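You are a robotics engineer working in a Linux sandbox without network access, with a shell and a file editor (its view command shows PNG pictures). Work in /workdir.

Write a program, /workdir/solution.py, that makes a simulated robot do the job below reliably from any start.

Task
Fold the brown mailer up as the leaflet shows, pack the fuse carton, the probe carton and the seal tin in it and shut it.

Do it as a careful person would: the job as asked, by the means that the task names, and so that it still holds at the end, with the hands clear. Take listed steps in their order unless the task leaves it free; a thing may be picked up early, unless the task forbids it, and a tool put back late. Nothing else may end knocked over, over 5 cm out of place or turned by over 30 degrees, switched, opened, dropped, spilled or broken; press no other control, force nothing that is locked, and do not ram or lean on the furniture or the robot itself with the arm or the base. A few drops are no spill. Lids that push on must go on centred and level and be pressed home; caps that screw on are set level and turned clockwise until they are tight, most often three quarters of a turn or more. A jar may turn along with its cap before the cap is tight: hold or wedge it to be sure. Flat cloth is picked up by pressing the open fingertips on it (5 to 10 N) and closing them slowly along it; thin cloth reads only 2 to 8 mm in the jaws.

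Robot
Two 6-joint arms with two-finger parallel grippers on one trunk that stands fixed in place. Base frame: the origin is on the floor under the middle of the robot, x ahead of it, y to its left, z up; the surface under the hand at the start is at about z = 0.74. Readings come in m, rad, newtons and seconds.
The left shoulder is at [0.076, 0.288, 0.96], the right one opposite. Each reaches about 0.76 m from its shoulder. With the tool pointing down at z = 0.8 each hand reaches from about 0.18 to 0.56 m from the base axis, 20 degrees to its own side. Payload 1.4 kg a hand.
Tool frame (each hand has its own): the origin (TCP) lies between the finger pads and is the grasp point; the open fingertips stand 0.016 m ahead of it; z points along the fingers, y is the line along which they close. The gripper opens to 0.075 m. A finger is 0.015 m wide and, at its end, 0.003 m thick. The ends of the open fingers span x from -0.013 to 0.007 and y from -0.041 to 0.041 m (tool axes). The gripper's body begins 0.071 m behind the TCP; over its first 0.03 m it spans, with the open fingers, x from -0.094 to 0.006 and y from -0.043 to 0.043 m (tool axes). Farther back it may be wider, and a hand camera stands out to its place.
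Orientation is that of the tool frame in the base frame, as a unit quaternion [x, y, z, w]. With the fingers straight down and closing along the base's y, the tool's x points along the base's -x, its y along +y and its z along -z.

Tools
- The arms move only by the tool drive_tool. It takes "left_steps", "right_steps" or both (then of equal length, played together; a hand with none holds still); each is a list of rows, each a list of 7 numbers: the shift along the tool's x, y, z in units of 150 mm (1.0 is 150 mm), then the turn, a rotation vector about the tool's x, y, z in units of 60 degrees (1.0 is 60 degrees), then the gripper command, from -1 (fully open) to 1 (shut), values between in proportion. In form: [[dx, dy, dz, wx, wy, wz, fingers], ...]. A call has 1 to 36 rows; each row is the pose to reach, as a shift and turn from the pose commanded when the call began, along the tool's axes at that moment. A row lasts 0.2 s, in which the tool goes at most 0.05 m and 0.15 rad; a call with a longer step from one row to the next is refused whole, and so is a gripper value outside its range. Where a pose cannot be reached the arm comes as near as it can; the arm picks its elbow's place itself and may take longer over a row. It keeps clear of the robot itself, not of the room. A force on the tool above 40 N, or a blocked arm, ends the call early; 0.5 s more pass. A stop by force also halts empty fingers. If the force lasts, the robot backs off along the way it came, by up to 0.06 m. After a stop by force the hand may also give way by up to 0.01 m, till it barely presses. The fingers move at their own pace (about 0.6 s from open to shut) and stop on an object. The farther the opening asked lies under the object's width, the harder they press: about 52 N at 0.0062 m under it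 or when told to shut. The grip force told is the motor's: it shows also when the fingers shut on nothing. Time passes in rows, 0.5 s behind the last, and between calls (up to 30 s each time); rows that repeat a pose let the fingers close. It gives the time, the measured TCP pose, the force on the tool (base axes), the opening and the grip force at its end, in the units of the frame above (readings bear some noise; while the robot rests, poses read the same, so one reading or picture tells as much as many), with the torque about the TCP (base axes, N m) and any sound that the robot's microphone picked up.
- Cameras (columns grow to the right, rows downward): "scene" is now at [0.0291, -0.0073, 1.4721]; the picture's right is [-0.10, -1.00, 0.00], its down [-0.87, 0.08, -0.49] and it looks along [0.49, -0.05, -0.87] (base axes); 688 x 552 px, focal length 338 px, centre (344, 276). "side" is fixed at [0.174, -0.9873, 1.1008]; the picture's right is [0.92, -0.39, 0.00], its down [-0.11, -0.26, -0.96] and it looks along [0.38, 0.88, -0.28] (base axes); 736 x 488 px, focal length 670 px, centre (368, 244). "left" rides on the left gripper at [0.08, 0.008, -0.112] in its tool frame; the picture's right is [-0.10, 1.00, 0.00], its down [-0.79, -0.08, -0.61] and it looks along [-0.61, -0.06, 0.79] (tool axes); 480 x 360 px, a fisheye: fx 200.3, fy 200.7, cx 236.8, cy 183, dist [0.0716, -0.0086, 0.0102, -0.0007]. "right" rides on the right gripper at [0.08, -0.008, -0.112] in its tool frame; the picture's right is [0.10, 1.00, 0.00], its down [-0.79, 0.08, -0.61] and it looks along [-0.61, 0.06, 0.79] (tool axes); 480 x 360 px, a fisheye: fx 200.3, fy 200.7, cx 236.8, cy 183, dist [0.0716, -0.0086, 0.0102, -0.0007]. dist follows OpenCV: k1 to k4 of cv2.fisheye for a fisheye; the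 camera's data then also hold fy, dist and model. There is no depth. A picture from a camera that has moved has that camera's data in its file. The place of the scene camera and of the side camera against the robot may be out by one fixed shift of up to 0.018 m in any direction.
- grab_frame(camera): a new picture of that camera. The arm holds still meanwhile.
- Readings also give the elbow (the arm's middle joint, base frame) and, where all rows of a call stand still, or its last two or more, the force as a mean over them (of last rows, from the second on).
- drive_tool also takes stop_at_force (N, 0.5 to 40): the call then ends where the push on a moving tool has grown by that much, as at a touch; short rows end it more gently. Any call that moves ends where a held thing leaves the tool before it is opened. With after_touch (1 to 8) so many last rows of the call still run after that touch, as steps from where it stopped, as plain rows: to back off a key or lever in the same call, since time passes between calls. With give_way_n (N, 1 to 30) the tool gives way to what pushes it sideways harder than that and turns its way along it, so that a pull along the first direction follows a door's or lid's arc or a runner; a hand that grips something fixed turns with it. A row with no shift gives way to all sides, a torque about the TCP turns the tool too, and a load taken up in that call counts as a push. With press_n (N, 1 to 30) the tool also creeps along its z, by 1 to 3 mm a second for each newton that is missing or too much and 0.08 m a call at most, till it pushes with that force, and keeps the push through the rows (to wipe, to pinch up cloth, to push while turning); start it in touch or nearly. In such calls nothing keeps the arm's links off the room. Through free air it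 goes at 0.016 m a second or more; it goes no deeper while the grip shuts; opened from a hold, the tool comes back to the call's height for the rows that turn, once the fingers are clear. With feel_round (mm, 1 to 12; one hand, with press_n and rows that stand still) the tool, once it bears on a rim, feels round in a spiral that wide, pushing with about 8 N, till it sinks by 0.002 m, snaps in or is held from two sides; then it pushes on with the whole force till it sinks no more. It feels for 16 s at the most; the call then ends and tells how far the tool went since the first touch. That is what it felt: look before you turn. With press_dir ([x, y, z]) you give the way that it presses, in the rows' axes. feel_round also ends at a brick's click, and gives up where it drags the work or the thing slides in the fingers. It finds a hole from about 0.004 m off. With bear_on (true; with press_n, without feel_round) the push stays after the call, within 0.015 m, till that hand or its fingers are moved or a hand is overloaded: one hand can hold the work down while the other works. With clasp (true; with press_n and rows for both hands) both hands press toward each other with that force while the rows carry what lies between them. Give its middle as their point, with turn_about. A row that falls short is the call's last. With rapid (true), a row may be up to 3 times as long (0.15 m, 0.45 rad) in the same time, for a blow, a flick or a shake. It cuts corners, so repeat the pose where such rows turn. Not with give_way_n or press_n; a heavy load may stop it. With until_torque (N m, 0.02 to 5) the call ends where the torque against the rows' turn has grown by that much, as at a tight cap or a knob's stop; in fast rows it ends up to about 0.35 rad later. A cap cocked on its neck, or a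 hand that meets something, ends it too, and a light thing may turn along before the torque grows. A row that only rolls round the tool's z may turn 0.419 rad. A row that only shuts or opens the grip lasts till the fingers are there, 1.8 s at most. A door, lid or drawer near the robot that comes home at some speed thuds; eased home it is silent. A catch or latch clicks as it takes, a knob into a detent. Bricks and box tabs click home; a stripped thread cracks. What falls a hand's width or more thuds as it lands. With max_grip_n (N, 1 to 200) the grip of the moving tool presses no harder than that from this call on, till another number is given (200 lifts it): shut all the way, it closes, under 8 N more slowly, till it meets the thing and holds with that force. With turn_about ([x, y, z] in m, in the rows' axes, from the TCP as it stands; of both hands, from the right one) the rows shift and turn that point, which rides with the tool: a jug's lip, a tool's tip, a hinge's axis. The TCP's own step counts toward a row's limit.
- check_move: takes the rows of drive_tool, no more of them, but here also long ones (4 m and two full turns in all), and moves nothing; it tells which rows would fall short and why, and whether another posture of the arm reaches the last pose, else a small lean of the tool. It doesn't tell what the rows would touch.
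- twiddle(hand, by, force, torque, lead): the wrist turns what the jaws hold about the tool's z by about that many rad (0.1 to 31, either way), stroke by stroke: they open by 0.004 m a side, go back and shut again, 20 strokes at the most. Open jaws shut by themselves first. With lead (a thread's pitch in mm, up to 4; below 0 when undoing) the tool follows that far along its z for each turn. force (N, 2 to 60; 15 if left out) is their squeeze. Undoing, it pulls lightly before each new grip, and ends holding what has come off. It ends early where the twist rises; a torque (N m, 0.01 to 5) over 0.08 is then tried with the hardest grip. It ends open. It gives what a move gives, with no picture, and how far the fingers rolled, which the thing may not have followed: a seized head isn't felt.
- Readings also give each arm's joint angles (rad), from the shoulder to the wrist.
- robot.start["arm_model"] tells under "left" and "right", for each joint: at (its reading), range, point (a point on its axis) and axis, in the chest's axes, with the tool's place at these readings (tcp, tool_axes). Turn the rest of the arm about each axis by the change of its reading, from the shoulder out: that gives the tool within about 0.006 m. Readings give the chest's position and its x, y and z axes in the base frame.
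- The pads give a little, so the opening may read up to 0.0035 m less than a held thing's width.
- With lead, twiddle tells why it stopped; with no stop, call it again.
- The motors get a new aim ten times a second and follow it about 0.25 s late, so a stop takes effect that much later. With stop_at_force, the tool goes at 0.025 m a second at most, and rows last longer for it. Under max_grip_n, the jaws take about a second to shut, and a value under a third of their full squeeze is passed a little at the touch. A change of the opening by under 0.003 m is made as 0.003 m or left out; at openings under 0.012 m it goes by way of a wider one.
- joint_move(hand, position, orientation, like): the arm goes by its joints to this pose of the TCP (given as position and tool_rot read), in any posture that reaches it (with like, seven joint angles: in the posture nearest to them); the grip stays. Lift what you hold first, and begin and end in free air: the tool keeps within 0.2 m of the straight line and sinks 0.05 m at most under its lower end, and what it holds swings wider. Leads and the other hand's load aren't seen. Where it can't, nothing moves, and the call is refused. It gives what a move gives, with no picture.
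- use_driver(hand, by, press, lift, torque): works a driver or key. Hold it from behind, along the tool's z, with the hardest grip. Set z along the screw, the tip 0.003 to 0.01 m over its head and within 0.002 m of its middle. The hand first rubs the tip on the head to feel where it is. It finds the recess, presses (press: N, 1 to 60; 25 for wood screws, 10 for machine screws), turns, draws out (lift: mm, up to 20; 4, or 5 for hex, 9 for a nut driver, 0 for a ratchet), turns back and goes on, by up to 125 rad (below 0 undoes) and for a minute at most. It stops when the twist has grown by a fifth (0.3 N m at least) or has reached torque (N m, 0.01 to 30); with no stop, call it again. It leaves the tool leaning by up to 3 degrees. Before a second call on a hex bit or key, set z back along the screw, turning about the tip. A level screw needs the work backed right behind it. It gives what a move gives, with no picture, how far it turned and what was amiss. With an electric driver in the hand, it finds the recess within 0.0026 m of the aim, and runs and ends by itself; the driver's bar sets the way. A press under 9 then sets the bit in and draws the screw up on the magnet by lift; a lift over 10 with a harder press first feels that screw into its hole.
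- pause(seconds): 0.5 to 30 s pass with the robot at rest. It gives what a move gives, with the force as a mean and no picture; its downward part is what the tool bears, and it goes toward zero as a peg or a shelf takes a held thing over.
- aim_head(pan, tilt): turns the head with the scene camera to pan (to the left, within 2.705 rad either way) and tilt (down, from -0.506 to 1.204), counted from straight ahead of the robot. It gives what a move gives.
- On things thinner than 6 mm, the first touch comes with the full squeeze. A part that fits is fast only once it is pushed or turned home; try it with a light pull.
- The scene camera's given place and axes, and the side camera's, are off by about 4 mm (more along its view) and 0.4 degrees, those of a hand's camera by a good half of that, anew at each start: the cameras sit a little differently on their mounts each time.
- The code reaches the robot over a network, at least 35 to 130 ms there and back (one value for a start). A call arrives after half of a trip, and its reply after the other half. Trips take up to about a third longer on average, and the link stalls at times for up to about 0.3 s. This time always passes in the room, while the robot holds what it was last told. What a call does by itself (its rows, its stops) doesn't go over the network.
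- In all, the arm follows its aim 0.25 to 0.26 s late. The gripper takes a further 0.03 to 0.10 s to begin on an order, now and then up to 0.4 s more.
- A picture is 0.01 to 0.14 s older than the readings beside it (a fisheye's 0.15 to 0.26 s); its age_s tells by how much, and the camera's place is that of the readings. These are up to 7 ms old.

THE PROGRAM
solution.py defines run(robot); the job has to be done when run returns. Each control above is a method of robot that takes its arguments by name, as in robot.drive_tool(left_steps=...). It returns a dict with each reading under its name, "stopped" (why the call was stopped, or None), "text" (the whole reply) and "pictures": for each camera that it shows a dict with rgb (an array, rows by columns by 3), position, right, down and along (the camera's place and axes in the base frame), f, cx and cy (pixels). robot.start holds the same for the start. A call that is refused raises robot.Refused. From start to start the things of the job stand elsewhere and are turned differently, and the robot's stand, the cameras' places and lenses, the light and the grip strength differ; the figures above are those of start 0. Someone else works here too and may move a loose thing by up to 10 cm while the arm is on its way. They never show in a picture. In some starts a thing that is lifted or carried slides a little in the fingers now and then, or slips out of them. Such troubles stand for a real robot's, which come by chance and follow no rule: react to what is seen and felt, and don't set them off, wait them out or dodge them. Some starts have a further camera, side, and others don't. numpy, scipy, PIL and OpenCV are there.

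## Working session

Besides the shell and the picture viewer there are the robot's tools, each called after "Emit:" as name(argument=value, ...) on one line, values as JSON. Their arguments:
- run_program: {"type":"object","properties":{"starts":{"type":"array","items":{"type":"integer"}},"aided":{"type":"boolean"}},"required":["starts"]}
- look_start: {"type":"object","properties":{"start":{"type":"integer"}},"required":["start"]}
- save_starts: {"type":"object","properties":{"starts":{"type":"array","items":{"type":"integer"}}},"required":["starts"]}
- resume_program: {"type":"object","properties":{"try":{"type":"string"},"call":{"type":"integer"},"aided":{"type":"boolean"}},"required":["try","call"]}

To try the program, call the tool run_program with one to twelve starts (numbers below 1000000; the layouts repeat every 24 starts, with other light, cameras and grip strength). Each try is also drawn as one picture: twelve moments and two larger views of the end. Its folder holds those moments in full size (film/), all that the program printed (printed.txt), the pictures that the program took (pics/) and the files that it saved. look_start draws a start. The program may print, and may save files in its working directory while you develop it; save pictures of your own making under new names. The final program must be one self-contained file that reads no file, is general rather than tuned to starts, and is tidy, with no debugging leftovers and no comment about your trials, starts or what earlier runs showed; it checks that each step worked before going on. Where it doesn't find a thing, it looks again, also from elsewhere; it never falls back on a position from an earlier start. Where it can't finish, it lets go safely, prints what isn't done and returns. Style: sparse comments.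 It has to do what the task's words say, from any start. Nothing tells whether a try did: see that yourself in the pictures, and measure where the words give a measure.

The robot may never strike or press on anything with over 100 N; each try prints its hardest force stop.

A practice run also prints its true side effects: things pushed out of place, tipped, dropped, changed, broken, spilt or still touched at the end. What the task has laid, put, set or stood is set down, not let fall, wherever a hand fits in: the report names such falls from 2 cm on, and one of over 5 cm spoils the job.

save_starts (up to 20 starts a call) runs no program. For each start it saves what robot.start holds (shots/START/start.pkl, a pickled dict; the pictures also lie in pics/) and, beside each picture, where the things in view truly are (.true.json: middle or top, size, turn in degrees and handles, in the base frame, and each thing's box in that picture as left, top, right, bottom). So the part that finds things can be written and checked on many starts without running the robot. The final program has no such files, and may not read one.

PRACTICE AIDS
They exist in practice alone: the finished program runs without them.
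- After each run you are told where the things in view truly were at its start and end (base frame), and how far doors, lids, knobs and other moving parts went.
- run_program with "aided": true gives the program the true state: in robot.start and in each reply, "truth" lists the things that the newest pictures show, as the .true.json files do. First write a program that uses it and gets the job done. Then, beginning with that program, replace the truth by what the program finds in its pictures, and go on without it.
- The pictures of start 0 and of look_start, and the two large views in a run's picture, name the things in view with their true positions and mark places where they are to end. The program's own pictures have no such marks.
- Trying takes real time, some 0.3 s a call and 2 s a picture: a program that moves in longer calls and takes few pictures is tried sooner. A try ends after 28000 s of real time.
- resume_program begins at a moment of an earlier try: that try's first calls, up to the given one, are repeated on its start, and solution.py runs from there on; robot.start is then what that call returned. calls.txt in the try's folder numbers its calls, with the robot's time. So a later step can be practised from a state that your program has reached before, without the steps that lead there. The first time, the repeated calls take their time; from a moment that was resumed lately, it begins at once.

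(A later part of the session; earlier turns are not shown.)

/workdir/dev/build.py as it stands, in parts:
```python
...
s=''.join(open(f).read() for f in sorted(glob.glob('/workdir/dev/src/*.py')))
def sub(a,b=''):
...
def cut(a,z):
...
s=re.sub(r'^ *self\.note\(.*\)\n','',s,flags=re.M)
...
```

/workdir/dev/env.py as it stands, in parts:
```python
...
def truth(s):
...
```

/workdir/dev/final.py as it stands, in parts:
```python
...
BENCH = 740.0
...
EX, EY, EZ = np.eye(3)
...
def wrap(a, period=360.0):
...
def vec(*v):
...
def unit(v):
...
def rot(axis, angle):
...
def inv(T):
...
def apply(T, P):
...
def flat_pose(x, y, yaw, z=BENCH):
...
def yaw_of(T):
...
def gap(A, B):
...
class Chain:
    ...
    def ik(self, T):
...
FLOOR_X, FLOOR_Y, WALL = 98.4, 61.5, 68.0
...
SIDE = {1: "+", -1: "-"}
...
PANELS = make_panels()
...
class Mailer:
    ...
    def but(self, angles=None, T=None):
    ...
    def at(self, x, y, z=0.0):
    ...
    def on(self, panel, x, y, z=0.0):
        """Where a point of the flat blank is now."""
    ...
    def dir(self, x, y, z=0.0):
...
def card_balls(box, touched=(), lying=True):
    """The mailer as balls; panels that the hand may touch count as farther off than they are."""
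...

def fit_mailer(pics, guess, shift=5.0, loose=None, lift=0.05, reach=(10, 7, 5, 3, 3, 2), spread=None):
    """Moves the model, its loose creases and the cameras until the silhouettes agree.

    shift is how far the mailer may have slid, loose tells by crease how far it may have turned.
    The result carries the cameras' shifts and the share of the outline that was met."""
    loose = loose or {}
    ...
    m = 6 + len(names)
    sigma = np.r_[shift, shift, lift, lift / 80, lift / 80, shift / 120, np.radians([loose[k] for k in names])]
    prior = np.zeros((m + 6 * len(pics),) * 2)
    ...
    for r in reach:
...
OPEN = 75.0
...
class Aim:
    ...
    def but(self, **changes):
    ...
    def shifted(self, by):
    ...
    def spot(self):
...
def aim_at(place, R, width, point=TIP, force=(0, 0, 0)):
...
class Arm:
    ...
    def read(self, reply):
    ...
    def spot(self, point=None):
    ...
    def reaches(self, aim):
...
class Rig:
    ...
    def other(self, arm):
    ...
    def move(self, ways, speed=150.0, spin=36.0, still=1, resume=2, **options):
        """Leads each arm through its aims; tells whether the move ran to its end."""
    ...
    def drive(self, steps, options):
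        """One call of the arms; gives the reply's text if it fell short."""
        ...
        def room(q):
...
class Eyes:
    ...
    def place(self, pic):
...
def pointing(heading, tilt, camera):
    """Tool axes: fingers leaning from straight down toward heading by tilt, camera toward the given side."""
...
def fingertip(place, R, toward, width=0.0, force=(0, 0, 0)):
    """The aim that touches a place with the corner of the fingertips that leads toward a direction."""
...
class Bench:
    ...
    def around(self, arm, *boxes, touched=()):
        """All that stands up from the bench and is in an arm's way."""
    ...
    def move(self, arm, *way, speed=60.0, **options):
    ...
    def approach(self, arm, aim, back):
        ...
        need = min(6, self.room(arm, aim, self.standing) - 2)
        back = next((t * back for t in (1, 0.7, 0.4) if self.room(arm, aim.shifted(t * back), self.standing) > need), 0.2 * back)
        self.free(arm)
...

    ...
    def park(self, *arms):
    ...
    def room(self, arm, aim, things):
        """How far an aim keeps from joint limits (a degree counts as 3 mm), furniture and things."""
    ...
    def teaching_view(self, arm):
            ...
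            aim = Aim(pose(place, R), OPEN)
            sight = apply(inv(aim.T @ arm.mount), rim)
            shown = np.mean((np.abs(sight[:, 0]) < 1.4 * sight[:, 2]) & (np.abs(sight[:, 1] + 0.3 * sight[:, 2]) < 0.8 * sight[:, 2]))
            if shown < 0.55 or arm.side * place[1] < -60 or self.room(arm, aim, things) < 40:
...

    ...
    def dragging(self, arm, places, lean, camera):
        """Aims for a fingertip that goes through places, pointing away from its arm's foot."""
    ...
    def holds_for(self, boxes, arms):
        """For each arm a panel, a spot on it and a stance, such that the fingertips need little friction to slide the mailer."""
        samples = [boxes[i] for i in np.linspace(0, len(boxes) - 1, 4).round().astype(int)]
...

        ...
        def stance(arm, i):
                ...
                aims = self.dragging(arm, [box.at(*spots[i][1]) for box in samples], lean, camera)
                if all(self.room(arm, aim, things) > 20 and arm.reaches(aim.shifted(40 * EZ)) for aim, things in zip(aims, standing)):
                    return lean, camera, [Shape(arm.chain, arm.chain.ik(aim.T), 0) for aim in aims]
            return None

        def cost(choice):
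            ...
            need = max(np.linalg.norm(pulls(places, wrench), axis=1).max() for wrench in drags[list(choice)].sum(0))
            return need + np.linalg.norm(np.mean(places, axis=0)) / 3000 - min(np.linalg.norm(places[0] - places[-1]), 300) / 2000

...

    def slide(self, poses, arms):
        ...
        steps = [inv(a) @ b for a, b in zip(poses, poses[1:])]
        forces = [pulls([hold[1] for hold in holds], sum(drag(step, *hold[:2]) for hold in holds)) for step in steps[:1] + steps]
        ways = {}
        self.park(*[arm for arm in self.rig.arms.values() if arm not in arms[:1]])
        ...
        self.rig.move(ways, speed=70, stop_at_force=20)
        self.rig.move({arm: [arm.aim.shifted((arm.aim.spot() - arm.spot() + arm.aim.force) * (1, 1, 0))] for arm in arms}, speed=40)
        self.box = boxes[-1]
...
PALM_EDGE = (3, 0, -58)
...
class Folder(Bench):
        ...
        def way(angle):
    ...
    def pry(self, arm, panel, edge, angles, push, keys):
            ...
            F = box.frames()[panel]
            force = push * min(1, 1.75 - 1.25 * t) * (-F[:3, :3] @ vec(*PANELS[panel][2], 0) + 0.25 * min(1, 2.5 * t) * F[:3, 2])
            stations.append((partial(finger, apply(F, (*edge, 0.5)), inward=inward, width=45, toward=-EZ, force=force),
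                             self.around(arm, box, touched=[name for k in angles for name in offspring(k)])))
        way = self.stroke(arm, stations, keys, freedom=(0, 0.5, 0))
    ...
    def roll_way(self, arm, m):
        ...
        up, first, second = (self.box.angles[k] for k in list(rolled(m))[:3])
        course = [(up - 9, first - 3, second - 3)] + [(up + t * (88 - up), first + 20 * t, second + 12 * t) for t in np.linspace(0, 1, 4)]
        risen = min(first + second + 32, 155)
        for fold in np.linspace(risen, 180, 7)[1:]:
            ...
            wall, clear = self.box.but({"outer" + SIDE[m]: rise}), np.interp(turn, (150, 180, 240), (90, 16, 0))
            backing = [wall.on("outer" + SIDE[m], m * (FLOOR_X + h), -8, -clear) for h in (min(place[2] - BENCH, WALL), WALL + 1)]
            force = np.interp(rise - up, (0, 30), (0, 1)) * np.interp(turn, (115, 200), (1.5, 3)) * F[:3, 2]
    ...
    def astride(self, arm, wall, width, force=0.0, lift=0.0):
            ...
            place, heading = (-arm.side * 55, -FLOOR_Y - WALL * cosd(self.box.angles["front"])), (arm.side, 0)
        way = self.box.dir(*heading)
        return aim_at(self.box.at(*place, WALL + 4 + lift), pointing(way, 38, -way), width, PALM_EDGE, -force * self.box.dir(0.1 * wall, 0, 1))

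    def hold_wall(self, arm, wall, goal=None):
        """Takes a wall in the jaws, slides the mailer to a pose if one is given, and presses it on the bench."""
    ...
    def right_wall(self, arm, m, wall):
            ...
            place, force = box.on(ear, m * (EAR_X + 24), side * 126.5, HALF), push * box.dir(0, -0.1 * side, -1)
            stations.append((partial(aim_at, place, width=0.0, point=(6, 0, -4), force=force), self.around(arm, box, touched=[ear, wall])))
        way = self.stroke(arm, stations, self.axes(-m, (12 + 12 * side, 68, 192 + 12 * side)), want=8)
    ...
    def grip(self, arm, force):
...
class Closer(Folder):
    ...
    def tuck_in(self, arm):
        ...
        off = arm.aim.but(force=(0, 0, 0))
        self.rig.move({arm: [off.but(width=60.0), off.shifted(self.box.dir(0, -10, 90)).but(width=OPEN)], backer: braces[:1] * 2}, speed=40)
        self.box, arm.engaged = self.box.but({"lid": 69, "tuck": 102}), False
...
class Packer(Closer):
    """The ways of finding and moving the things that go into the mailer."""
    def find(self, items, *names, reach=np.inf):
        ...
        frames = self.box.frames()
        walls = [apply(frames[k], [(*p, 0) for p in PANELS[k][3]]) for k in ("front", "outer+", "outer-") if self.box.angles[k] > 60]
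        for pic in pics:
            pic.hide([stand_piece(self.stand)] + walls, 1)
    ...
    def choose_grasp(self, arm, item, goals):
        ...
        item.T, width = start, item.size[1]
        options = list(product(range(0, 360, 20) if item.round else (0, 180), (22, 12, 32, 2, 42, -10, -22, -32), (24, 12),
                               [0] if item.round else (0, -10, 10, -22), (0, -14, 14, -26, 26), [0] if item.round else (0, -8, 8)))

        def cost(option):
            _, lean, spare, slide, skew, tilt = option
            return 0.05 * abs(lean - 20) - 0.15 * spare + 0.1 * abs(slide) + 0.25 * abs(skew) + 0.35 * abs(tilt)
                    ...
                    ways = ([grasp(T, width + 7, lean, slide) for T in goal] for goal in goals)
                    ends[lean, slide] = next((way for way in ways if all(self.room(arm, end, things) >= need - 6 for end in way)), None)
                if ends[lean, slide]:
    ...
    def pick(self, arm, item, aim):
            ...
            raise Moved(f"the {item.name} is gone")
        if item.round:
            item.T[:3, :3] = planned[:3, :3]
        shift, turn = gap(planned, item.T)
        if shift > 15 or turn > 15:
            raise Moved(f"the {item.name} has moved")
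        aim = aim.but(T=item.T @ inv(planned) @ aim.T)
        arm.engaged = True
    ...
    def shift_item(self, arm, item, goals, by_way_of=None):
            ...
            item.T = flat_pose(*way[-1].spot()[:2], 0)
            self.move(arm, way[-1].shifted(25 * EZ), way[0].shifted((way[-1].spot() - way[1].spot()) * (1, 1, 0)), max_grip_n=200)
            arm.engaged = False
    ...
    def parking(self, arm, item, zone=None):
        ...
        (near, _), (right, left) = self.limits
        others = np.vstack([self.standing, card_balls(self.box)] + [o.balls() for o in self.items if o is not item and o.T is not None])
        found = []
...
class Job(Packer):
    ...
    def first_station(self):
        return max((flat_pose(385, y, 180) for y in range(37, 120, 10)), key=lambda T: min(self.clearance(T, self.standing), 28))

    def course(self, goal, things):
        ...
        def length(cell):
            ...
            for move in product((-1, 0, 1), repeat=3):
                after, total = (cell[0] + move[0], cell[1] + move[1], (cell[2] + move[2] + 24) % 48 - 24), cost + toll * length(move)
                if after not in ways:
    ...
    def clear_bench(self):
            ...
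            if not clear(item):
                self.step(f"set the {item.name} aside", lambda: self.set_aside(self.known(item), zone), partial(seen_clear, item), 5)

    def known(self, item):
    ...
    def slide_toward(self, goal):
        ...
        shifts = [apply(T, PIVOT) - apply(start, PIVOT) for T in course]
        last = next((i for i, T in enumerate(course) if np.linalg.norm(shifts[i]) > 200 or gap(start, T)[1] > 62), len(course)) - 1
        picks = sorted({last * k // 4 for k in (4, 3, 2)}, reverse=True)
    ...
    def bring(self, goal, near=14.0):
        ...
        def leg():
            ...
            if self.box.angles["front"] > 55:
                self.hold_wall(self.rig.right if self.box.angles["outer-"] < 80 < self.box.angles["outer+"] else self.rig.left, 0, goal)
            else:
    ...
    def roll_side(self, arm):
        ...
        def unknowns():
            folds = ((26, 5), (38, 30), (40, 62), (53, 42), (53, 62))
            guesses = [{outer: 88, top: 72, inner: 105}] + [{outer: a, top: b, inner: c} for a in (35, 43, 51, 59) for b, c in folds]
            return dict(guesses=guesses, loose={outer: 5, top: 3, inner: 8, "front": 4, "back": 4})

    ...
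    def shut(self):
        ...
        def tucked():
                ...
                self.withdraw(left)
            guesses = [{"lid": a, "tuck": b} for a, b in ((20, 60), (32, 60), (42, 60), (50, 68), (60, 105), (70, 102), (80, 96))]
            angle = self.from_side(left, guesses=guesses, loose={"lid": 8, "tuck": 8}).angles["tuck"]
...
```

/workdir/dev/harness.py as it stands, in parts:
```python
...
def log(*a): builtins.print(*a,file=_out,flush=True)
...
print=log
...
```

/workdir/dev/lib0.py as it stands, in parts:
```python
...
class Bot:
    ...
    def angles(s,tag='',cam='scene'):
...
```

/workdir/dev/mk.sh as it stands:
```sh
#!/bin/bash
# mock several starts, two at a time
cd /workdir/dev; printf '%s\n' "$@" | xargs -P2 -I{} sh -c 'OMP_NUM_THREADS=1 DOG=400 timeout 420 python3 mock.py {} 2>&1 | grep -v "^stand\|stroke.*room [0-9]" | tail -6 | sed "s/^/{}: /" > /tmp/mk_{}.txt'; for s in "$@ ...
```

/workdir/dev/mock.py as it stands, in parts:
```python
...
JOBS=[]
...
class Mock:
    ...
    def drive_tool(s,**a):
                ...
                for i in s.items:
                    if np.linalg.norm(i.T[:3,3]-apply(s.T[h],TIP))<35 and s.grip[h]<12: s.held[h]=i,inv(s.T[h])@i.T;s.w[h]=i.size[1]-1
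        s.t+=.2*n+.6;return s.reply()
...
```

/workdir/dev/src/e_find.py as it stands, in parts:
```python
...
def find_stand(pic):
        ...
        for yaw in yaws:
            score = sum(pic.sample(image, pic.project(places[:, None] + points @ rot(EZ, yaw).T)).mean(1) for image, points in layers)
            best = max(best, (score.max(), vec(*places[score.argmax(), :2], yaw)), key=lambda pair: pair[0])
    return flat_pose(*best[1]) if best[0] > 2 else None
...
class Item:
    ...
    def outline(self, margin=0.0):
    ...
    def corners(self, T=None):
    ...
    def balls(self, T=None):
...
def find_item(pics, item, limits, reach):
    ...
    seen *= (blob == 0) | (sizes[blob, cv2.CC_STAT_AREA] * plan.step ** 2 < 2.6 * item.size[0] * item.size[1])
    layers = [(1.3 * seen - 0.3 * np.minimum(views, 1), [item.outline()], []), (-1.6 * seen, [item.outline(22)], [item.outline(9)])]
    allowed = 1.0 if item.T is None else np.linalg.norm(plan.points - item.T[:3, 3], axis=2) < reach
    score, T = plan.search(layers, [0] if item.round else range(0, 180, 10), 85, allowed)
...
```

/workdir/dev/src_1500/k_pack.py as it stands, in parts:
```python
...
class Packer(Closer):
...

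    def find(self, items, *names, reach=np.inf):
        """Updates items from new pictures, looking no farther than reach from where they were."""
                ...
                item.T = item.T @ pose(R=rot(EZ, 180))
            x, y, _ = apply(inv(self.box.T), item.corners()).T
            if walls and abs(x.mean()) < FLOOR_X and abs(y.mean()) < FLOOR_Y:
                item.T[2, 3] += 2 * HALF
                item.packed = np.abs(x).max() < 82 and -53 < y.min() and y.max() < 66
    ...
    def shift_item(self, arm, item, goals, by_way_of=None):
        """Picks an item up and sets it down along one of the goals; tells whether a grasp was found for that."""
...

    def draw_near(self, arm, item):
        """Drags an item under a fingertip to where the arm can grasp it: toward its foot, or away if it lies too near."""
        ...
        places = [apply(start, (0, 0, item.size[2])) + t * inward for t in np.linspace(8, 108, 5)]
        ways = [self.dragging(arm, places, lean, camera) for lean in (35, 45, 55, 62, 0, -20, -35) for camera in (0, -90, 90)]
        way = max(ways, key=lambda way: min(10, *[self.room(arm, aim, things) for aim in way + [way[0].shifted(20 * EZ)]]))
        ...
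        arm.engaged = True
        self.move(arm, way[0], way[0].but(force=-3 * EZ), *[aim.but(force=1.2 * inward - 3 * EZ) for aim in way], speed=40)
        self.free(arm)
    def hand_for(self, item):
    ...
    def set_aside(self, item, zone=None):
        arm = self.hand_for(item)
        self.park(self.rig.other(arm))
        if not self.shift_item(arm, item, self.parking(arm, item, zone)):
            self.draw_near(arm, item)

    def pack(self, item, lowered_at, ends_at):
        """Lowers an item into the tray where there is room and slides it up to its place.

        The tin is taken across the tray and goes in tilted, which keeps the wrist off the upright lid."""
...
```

```bash
cd /workdir/dev; cat > /tmp/e5.py <<'EOF'
exec(open('/workdir/dev/ed.py').read())
sub('e_find.py','''@ rot(EZ, yaw).T)).mean(1) for image''','''@ rot(EZ, yaw).T)).mean(1)
                        for image''')
sub('e_find.py','''[item.outline()], []), (-1.6''','''[item.outline()], []),
              (-1.6''')
sub('g_bench.py','''        back = next((t * back for t in (1, 0.7, 0.4) if self.room(arm, aim.shifted(t * back), self.standing) > need), 0.2 * back)''',
'''        back = back * next((t for t in (1, 0.7, 0.4) if self.room(arm, aim.shifted(t * back), self.standing) > need), 0.2)''')
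sub('g_bench.py','''            sight = apply(inv(aim.T @ arm.mount), rim)
            shown = np.mean((np.abs(sight[:, 0]) < 1.4 * sight[:, 2]) & (np.abs(sight[:, 1] + 0.3 * sight[:, 2]) < 0.8 * sight[:, 2]))''',
'''            x, y, z = apply(inv(aim.T @ arm.mount), rim).T
            shown = np.mean((np.abs(x) < 1.4 * z) & (np.abs(y + 0.3 * z) < 0.8 * z))''')
sub('g_bench.py','''such that the fingertips need little friction to slide the mailer.''','''such that the fingertips need little friction.''')
sub('g_bench.py','''arm.reaches(aim.shifted(40 * EZ)) for aim''','''arm.reaches(aim.shifted(40 * EZ))
                       for aim''')
sub('g_bench.py','''            return need + np.linalg.norm(np.mean(places, axis=0)) / 3000 - min(np.linalg.norm(places[0] - places[-1]), 300) / 2000''',
'''            span = min(np.linalg.norm(places[0] - places[-1]), 300)
            return need + np.linalg.norm(np.mean(places, axis=0)) / 3000 - span / 2000''')
sub('g_bench.py','''for hold in holds)) for step in steps[:1] + steps]''','''for hold in holds))
                  for step in steps[:1] + steps]''')
sub('g_bench.py','''        self.rig.move({arm: [arm.aim.shifted((arm.aim.spot() - arm.spot() + arm.aim.force) * (1, 1, 0))] for arm in arms}, speed=40)''',
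'''        lags = {arm: (arm.aim.spot() - arm.spot() + arm.aim.force) * (1, 1, 0) for arm in arms}
        self.rig.move({arm: [arm.aim.shifted(lag)] for arm, lag in lags.items()}, speed=40)''')
sub('h_fold.py','''            force = push * min(1, 1.75 - 1.25 * t) * (-F[:3, :3] @ vec(*PANELS[panel][2], 0) + 0.25 * min(1, 2.5 * t) * F[:3, 2])''',
'''            force = push * min(1, 1.75 - 1.25 * t) * (F[:3, :3] @ -vec(*PANELS[panel][2], -0.25 * min(1, 2.5 * t)))''')
sub('h_fold.py','''second - 3)] + [(up''','''second - 3)]
        course += [(up''')
sub('h_fold.py','''            backing = [wall.on("outer" + SIDE[m], m * (FLOOR_X + h), -8, -clear) for h in (min(place[2] - BENCH, WALL), WALL + 1)]''',
'''            heights = min(place[2] - BENCH, WALL), WALL + 1
            backing = [wall.on("outer" + SIDE[m], m * (FLOOR_X + h), -8, -clear) for h in heights]''')
sub('h_fold.py','''        way = self.box.dir(*heading)
        return aim_at(self.box.at(*place, WALL + 4 + lift), pointing(way, 38, -way), width, PALM_EDGE, -force * self.box.dir(0.1 * wall, 0, 1))''',
'''        way, push = self.box.dir(*heading), -force * self.box.dir(0.1 * wall, 0, 1)
        return aim_at(self.box.at(*place, WALL + 4 + lift), pointing(way, 38, -way), width, PALM_EDGE, push)''')
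sub('h_fold.py','''force=force), self.around(arm, box, touched=[ear, wall])))''','''force=force),
                             self.around(arm, box, touched=[ear, wall])))''')
sub('j_close.py','''        self.rig.move({arm: [off.but(width=60.0), off.shifted(self.box.dir(0, -10, 90)).but(width=OPEN)], backer: braces[:1] * 2}, speed=40)''',
'''        away = [off.but(width=60.0), off.shifted(self.box.dir(0, -10, 90)).but(width=OPEN)]
        self.rig.move({arm: away, backer: braces[:1] * 2}, speed=40)''')
sub('k_pack.py','''PANELS[k][3]]) for k in ("front", "outer+"''','''PANELS[k][3]])
                 for k in ("front", "outer+"''')
cut('k_pack.py','''        options = list(product(range(0, 360, 20)''','''
        def cost(option):''','''        if item.round:
            headings, slides, tilts = range(0, 360, 20), [0], [0]
        else:
            headings, slides, tilts = (0, 180), (0, -10, 10, -22), (0, -8, 8)
        options = list(product(headings, (22, 12, 32, 2, 42, -10, -22, -32), (24, 12), slides, (0, -14, 14, -26, 26), tilts))
''')
sub('k_pack.py','''                    ends[lean, slide] = next((way for way in ways if all(self.room(arm, end, things) >= need - 6 for end in way)), None)''',
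'''                    roomy = (way for way in ways if all(self.room(arm, end, things) >= need - 6 for end in way))
                    ends[lean, slide] = next(roomy, None)''')
sub('k_pack.py','''            self.move(arm, way[-1].shifted(25 * EZ), way[0].shifted((way[-1].spot() - way[1].spot()) * (1, 1, 0)), max_grip_n=200)''',
'''            above = way[0].shifted((way[-1].spot() - way[1].spot()) * (1, 1, 0))
            self.move(arm, way[-1].shifted(25 * EZ), above, max_grip_n=200)''')
sub('k_pack.py','''        others = np.vstack([self.standing, card_balls(self.box)] + [o.balls() for o in self.items if o is not item and o.T is not None])''',
'''        others = [other.balls() for other in self.items if other is not item and other.T is not None]
        others = np.vstack([self.standing, card_balls(self.box), *others])''')
sub('z_job.py','''        return max((flat_pose(385, y, 180) for y in range(37, 120, 10)), key=lambda''','''        poses = [flat_pose(385, y, 180) for y in range(37, 120, 10)]
        return max(poses, key=lambda''')
sub('z_job.py','''                after, total = (cell[0] + move[0], cell[1] + move[1], (cell[2] + move[2] + 24) % 48 - 24), cost + toll * length(move)''',
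'''                after = (cell[0] + move[0], cell[1] + move[1], (cell[2] + move[2] + 24) % 48 - 24)
                total = cost + toll * length(move)''')
sub('z_job.py','''zone), partial(seen_clear, item), 5)''','''zone),
                          partial(seen_clear, item), 5)''')
sub('z_job.py','''        last = next((i for i, T in enumerate(course) if np.linalg.norm(shifts[i]) > 200 or gap(start, T)[1] > 62), len(course)) - 1''',
'''        too_far = (i for i, T in enumerate(course) if np.linalg.norm(shifts[i]) > 200 or gap(start, T)[1] > 62)
        last = next(too_far, len(course)) - 1''')
sub('z_job.py','''                self.hold_wall(self.rig.right if self.box.angles["outer-"] < 80 < self.box.angles["outer+"] else self.rig.left, 0, goal)''',
'''                right_only = self.box.angles["outer-"] < 80 < self.box.angles["outer+"]
                self.hold_wall(self.rig.right if right_only else self.rig.left, 0, goal)''')
sub('z_job.py','''inner: 105}] + [{outer''','''inner: 105}]
            guesses += [{outer''')
sub('z_job.py','''            guesses = [{"lid": a, "tuck": b} for a, b in ((20, 60), (32, 60), (42, 60), (50, 68), (60, 105), (70, 102), (80, 96))]''',
'''            shapes = (20, 60), (32, 60), (42, 60), (50, 68), (60, 105), (70, 102), (80, 96)
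            guesses = [{"lid": a, "tuck": b} for a, b in shapes]''')
sub('d_vision.py','def fit_mailer(pics, guess, shift=5.0, loose=None, lift=0.05, reach','def fit_mailer(pics, guess, shift=5.0, loose=None, reach')
sub('d_vision.py','np.r_[shift, shift, lift, lift / 80, lift / 80, shift / 120','np.r_[shift, shift, 0.05, 0.0006, 0.0006, shift / 120')
EOF
python3 /tmp/e5.py; python3 build.py /workdir/dev/final.py; cat > /workdir/solution.py <<'EOF'
exec(open('/workdir/dev/harness.py').read())
def run(robot): drive(robot)
EOF
./mk.sh 13 4; grep -c "== DONE 12" /tmp/mock13/out.txt /tmp/mock4/out.txt
```

```text
2453 lines, longest 128
13:  cpu 86.11537289619446
4:  cpu 90.7173924446106
/tmp/mock13/out.txt:1
/tmp/mock4/out.txt:1
```

```bash
cd /workdir; ls runs | sed 's/.*start//' | sort -n | uniq | tr '\n' ' '; cat > dev/mockfinal.py <<'EOF'
# SOL for mock.py: runs the built program against the mock
exec(open('/workdir/dev/harness.py').read())
def run(robot):
    G={};exec(compile(open('/workdir/solution.py').read(),'final.py','exec'),G)
    G['find_stand'],G['find_bench']=find_stand,find_bench
    seat=G['Folder'].seat
    def mock_seat(job,arm,m): seat(job,arm,m);job.rig.clicks+=2;return True
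    G['Folder'].seat=mock_seat
    init=G['Bench'].__init__
    def mock_init(job,r): init(job,r);JOBS.append(job)
    G['Bench'].__init__=mock_init
    def true_q(arm):
        q=arm.chain.ik(arm.aim.T) if hasattr(arm,'aim') else None
        return arm.read_q if q is None else q
    G['Arm'].q=property(true_q)
    G['run'](robot)
EOF
cd dev; python3 build.py; SOL=/workdir/dev/mockfinal.py OMP_NUM_THREADS=1 DOG=400 timeout 420 python3 mock.py 2 2>&1 | tail; head -30 ../solution.py; tail -22 ../solution.py; rm -rf src_1800; cp -r src src_1800
```

```text
0 1 2 3 4 5 6 7 8 9 10 11 12 13 14 15 16 17 18 19 20 21 22 23 2453 lines, longest 128
Stopped: could not pack the fuse carton. Not done: packing, shutting the lid.
 cpu 125.9602119922638
"""Folds a roll-end mailer up from its flat blank, packs three things in it and shuts it."""
import re
from functools import cache, partial
from heapq import heappop, heappush
from itertools import permutations, product
from math import hypot

import cv2
import numpy as np
from scipy.linalg import block_diag
from scipy.spatial import ConvexHull
from scipy.spatial.distance import cdist
from scipy.spatial.transform import Rotation

# Lengths are in mm, angles in degrees (joint angles in rad), forces in N.
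BENCH = 740.0
HANDS = ("left", "right")
EX, EY, EZ = np.eye(3)


def sind(a):
    return np.sin(np.radians(a))


def cosd(a):
    return np.cos(np.radians(a))


def wrap(a, period=360.0):
    return (a + period / 2) % period - period / 2
            ("the left ears", lambda: self.fold_ears(left)),
            ("the right side", lambda: self.roll_side(right)),
            ("the left side", lambda: self.roll_side(left)),
            ("packing", self.fill),
            ("shutting the lid", self.shut),
        ]


def run(robot):
    job = Job(robot)
    stages = job.stages()
    try:
        while stages:
            stages[0][1]()
            stages.pop(0)
        print("The mailer is folded, packed and shut.")
    except Exception as trouble:
        print(f"Stopped: {trouble}. Not done: {', '.join(name for name, _ in stages)}.")
        try:
            job.park()
        except (Failed, robot.Refused):
            print("The hands could not be taken back.")
```

```bash
cd /workdir/dev; cat > devsol.py <<'EOF'
exec(open('/workdir/dev/harness.py').read())
def run(robot): drive(robot)
EOF
sed -i 's#OMP_NUM_THREADS=1 DOG=400#SOL=/workdir/dev/devsol.py OMP_NUM_THREADS=1 DOG=400#' mk.sh; ./mk.sh 2 8; awk '/DONE 10/{f=1} f' /tmp/mock2/out.txt | cut -c1-180 | head -40; python3 -c "
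exec(open('env.py').read())
T=truth(2)
for k in ('fuse carton','probe carton','seal tin'): print(k,T[k]['centre'],T[k]['yaw'])"
```

```text
2: == FAILED packing Failed('could not pack the fuse carton')
2:   File "/workdir/dev/src/z_job.py", line 34, in step
2:     raise Failed(f"could not {what}")
2: 
2:  cpu 116.44989943504333
8: NEAR STAND right -4 ['crease', 'approach', 'travel', 'travel']
8:  cpu 90.99342060089111
== DONE 10 the left side real 59
[443] fit  m=0.96 s=0.99 n=320 [426.4  -1.9 740. ] -90.2 | true [] None 
[447] -- move the mailer
[451] fit  m=0.97 s=0.97 n=256 [389.8   0.1 740. ] -90.0 | true [] None 
[461] down l at [-382.3  -99.6   -4. ] off [ 0. -0. -0.] push [0.1 0.4 1.9] felt [0. 0. 0.] w 68.0
[463] gripped l at [-382.3  -99.6   -1.5] off [ 0. -0. -0.] push [-0.1  0.1 -0.6] felt [0. 0. 0.] w 43.0
[466] set down l at [-369.9  -67.7   -1. ] off [ 0. -0. -0.] push [-0.4  0.4  2.2] felt [0. 0. 0.] w 43.0
[468] -- pack the fuse carton
[470] fit  m=0.97 s=0.97 n=255 [389.5   0.2 740. ] -90.1 | true [] None 
[480] down l at [-371.9  -59.3   -1. ] off [-0. -0. -0.] push [ 0.8 -1.5  4. ] felt [0. 0. 0.] w 75.0
[482] gripped l at [-371.9  -59.3    1.5] off [-0. -0. -0.] push [-0.4  0.6 -0.9] felt [0. 0. 0.] w 43.0
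[486] fit  m=0.95 s=0.95 n=466 [389.6   0.1 740. ] -90.1 | true [] None 
[487] set down l at [-42.1  13.9   5. ] off [-0.  0. -0.] push [-0.3 -0.9  2.3] felt [0. 0. 0.] w 43.0
[489] -- pack the fuse carton
[491] fit  m=0.98 s=0.98 n=248 [389.2   0.3 740. ] -90.2 | true [] None 
[497] -- pack the fuse carton
[499] fit  m=0.96 s=0.96 n=250 [388.9   0.3 740. ] -90.2 | true [] None 
[505] -- pack the fuse carton
[507] fit  m=0.96 s=0.96 n=253 [388.6   0.5 740. ] -90.2 | true [] None 
[513] -- pack the fuse carton
[515] fit  m=0.98 s=0.98 n=251 [388.2   0.5 740. ] -90.2 | true [] None 
== FAILED packing Failed('could not pack the fuse carton')
  File "/workdir/dev/src/z_job.py", line 34, in step
    raise Failed(f"could not {what}")

fuse carton [0.29, 0.382, 0.748] 177.0
probe carton [0.638, 0.242, 0.75] 138.0
seal tin [0.507, -0.222, 0.748] 138.0
```

```bash
cd /workdir/dev; cat > /tmp/dbg.py <<'EOF'
exec(open('/workdir/dev/harness.py').read())
_find=Packer.find
def find(job,items,*a,**k):
    r=_find(job,items,*a,**k)
    for i in items:
        if i.T is not None:
            c=apply(inv(job.box.T),i.corners());m=[j for j in job.robot._r.items if j.name==i.name][0];d=apply(inv(job.box.T),m.corners())
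            log('   found',i.name,i.packed,c.min(0),c.max(0),'mock',d.min(0),d.max(0),yaw_of(i.T),yaw_of(m.T))
    return r
Packer.find=find
_cg=Packer.choose_grasp
def cg(job,arm,item,goals):
    r=_cg(job,arm,item,goals)
    if r: log('   grasp',(inv(item.T)@r[0].T)[:3].round(2).tolist(),r[0].width)
    return r
Packer.choose_grasp=cg
def run(robot): drive(robot,11,11,cp='../../tmp/mock2/cp_11')
EOF
SOL=/tmp/dbg.py OMP_NUM_THREADS=1 timeout 300 python3 mock.py 26 | cut -c1-250; grep -v "fit  m" /tmp/mock26/out.txt | cut -c1-200 | head -30
```

```text
   found fuse carton False [-405.1 -136.5    0. ] [-356.4  -61.8   16. ] mock [-405.6 -136.4    0. ] [-357.4  -61.9   16. ] -3.8182583039606848 -3.4104601521084024
   grasp [[-0.98, 0.0, -0.17, -0.18], [0.0, 1.0, -0.0, 0.0], [0.17, 0.0, -0.98, 20.25]] 68.0
   found fuse carton False [-405.6 -136.3    0. ] [-357.3  -61.8   16. ] mock [-405.6 -136.4    0. ] [-357.4  -61.9   16. ] -3.4478470818027076 -3.4104601521084024
   found fuse carton False [-399.3 -108.1    0. ] [-338.1  -27.1   16. ] mock [-399.8 -108.2    0. ] [-338.3  -27.1   16. ] 15.021159712354281 15.334807137580245
   grasp [[-0.76, -0.44, 0.48, 0.09], [-0.37, 0.9, 0.23, -4.83], [-0.53, 0.0, -0.85, 18.98]] 75.0
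   found fuse carton False [-399.6 -108.5    0. ] [-338.1  -27.4   16. ] mock [-399.8 -108.2    0. ] [-338.3  -27.1   16. ] 15.336008176184283 15.334807137580245
   found fuse carton False [-83.6 -34.6   3. ] [-9.7 49.7 19. ] mock [-81.9 -36.3  -0. ] [-10.6  47.8  16. ] -29.871597112671292 -26.43260300221728
   found fuse carton False [-83.6 -34.3   3. ] [-9.7 50.1 19. ] mock [-81.9 -36.   -0. ] [-10.6  48.1  16. ] -29.871597112671292 -26.43260300221728
   found fuse carton False [-83.4 -34.    3. ] [-9.5 50.3 19. ] mock [-81.7 -35.7  -0. ] [-10.4  48.3  16. ] -29.871597112671292 -26.43260300221728
   found fuse carton False [-83.4 -33.6   3. ] [-9.5 50.7 19. ] mock [-81.7 -35.3  -0. ] [-10.4  48.7  16. ] -29.871597112671292 -26.43260300221728
== FAILED packing Failed('could not pack the fuse carton')
  File "/workdir/dev/src/z_job.py", line 34, in step
    raise Failed(f"could not {what}")

 cpu 61.18323564529419
[447] -- move the mailer
   found fuse carton False [-405.1 -136.5    0. ] [-356.4  -61.8   16. ] mock [-405.6 -136.4    0. ] [-357.4  -61.9   16. ] -3.8182583039606848 -3.4104601521084024
   grasp [[-0.98, 0.0, -0.17, -0.18], [0.0, 1.0, -0.0, 0.0], [0.17, 0.0, -0.98, 20.25]] 68.0
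   found fuse carton False [-405.6 -136.3    0. ] [-357.3  -61.8   16. ] mock [-405.6 -136.4    0. ] [-357.4  -61.9   16. ] -3.4478470818027076 -3.4104601521084024
[461] down l at [-381.5  -99.1   -4. ] off [ 0. -0. -0.] push [0.4 0.7 2.4] felt [0. 0. 0.] w 68.0
[463] gripped l at [-381.5  -99.1   -1.5] off [ 0. -0. -0.] push [ 0.2  0.4 -0.1] felt [0. 0. 0.] w 43.0
[466] set down l at [-370.   -67.6   -1. ] off [ 0. -0. -0.] push [-0.3  0.4  2.1] felt [0. 0. 0.] w 43.0
[468] -- pack the fuse carton
   found fuse carton False [-399.3 -108.1    0. ] [-338.1  -27.1   16. ] mock [-399.8 -108.2    0. ] [-338.3  -27.1   16. ] 15.021159712354281 15.334807137580245
   grasp [[-0.76, -0.44, 0.48, 0.09], [-0.37, 0.9, 0.23, -4.83], [-0.53, 0.0, -0.85, 18.98]] 75.0
   found fuse carton False [-399.6 -108.5    0. ] [-338.1  -27.4   16. ] mock [-399.8 -108.2    0. ] [-338.3  -27.1   16. ] 15.336008176184283 15.334807137580245
[480] down l at [-371.5  -58.3   -1. ] off [-0. -0. -0.] push [ 0.4 -0.6  1.2] felt [0. 0. 0.] w 75.0
[482] gripped l at [-371.5  -58.3    1.5] off [-0. -0. -0.] push [-0.8  1.5 -3.7] felt [0. 0. 0.] w 43.0
[487] set down l at [-42.1  13.9   5. ] off [-0.  0. -0.] push [-0.3 -1.   2.4] felt [0. 0. 0.] w 43.0
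[489] -- pack the fuse carton
   found fuse carton False [-83.6 -34.6   3. ] [-9.7 49.7 19. ] mock [-81.9 -36.3  -0. ] [-10.6  47.8  16. ] -29.871597112671292 -26.43260300221728
[497] -- pack the fuse carton
   found fuse carton False [-83.6 -34.3   3. ] [-9.7 50.1 19. ] mock [-81.9 -36.   -0. ] [-10.6  48.1  16. ] -29.871597112671292 -26.43260300221728
[505] -- pack the fuse carton
   found fuse carton False [-83.4 -34.    3. ] [-9.5 50.3 19. ] mock [-81.7 -35.7  -0. ] [-10.4  48.3  16. ] -29.871597112671292 -26.43260300221728
[513] -- pack the fuse carton
   found fuse carton False [-83.4 -33.6   3. ] [-9.5 50.7 19. ] mock [-81.7 -35.3  -0. ] [-10.4  48.7  16. ] -29.871597112671292 -26.43260300221728
== FAILED packing Failed('could not pack the fuse carton')
  File "/workdir/dev/src/z_job.py", line 34, in step
    raise Failed(f"could not {what}")
```

```bash
cd /workdir/dev; cat > /tmp/e6.py <<'EOF'
exec(open('/workdir/dev/ed.py').read())
cut('k_pack.py','''    def draw_near(self, arm, item):''','''        ways = [self.dragging(arm, places, lean, camera)''','''    def draw(self, arm, item, by):
        """Drags an item under a fingertip."""
        start, item.T = item.T, None
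        things = self.around(arm)
        item.T = start
        places = [apply(start, (0, 0, item.size[2])) + 8 * unit(by) + t * by for t in np.linspace(0, 1, 5)]
''')
sub('k_pack.py','''force=1.2 * inward - 3 * EZ''','''force=1.2 * unit(by) - 3 * EZ''')
sub('k_pack.py','''            self.draw_near(arm, item)
''','''            inward = (arm.chain.points[0] - item.T[:3, 3]) * (1, 1, 0)
            self.draw(arm, item, 100 * unit(inward) * np.sign(np.linalg.norm(inward) - 300))
''')
sub('k_pack.py','''        arm = self.hand_for(item)
        self.park(self.rig.other(arm))
        if not self.shift''','''        """Puts an item at a free place; one that can't be grasped where it lies is drawn within easy reach."""
        arm = self.hand_for(item)
        self.park(self.rig.other(arm))
        if not self.shift''')
sub('k_pack.py','''        self.park(self.rig.other(arm))
        if not self.shift_item(arm, item, [goal], self.box.at(-arm.side * 220, -15, 40)):
            self.set_aside(item)''','''        self.park(self.rig.other(arm))
        if self.shift_item(arm, item, [goal], self.box.at(-arm.side * 220, -15, 40)):
            return
        if self.in_tray(item):
            self.draw(arm, item, (self.box.at(0.8 * ends_at, 8) - item.T[:3, 3]) * (1, 1, 0))
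        else:
            self.set_aside(item)''')
sub('k_pack.py','''            x, y, _ = apply(inv(self.box.T), item.corners()).T
            if walls and abs(x.mean()) < FLOOR_X and abs(y.mean()) < FLOOR_Y:
''','''            if walls and self.in_tray(item):
                x, y, _ = apply(inv(self.box.T), item.corners()).T
''')
sub('k_pack.py','''    def find(self, items''','''    def in_tray(self, item):
        x, y, _ = apply(inv(self.box.T), item.T[:3, 3])
        return abs(x) < FLOOR_X and abs(y) < FLOOR_Y

    def find(self, items''')
EOF
python3 /tmp/e6.py; SOL=/tmp/dbg.py OMP_NUM_THREADS=1 timeout 300 python3 mock.py 26 | cut -c1-250 | tail -8
python3 - <<'EOF'
exec(open('/workdir/dev/ed.py').read())
sub('/workdir/dev/mock.py',"and s.grip[h]<12: s.held[h]=","and s.grip[h]<12: i.T=flat_pose(*i.T[:2,3],yaw_of(i.T)+wrap(np.degrees(np.arctan2(s.T[h][1,1],s.T[h][0,1]))-90-yaw_of(i.T),180));s.held[h]=")
EOF
python3 build.py;  (SOL=/workdir/dev/mockfinal.py OMP_NUM_THREADS=1 DOG=400 timeout 420 python3 mock.py 2 2>&1 | tail -3) & (SOL=/workdir/dev/mockfinal.py OMP_NUM_THREADS=1 DOG=400 timeout 420 python3 mock.py 9 2>&1 | tail -3); wait
```

```text
   found fuse carton False [-83.6 -34.3   3. ] [-9.7 50.1 19. ] mock [-81.9 -36.   -0. ] [-10.6  48.1  16. ] -29.871597112671292 -26.43260300221728
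   found fuse carton False [-83.4 -34.    3. ] [-9.5 50.3 19. ] mock [-81.7 -35.7  -0. ] [-10.4  48.3  16. ] -29.871597112671292 -26.43260300221728
   found fuse carton False [-83.4 -33.6   3. ] [-9.5 50.7 19. ] mock [-81.7 -35.3  -0. ] [-10.4  48.7  16. ] -29.871597112671292 -26.43260300221728
== FAILED packing Failed('could not pack the fuse carton')
  File "/workdir/dev/src/z_job.py", line 34, in step
    raise Failed(f"could not {what}")

 cpu 47.63096737861633
2461 lines, longest 128
The mailer is folded, packed and shut.
NEAR STAND right -6 []
 cpu 92.22991704940796
The mailer is folded, packed and shut.
 cpu 100.90737462043762
```

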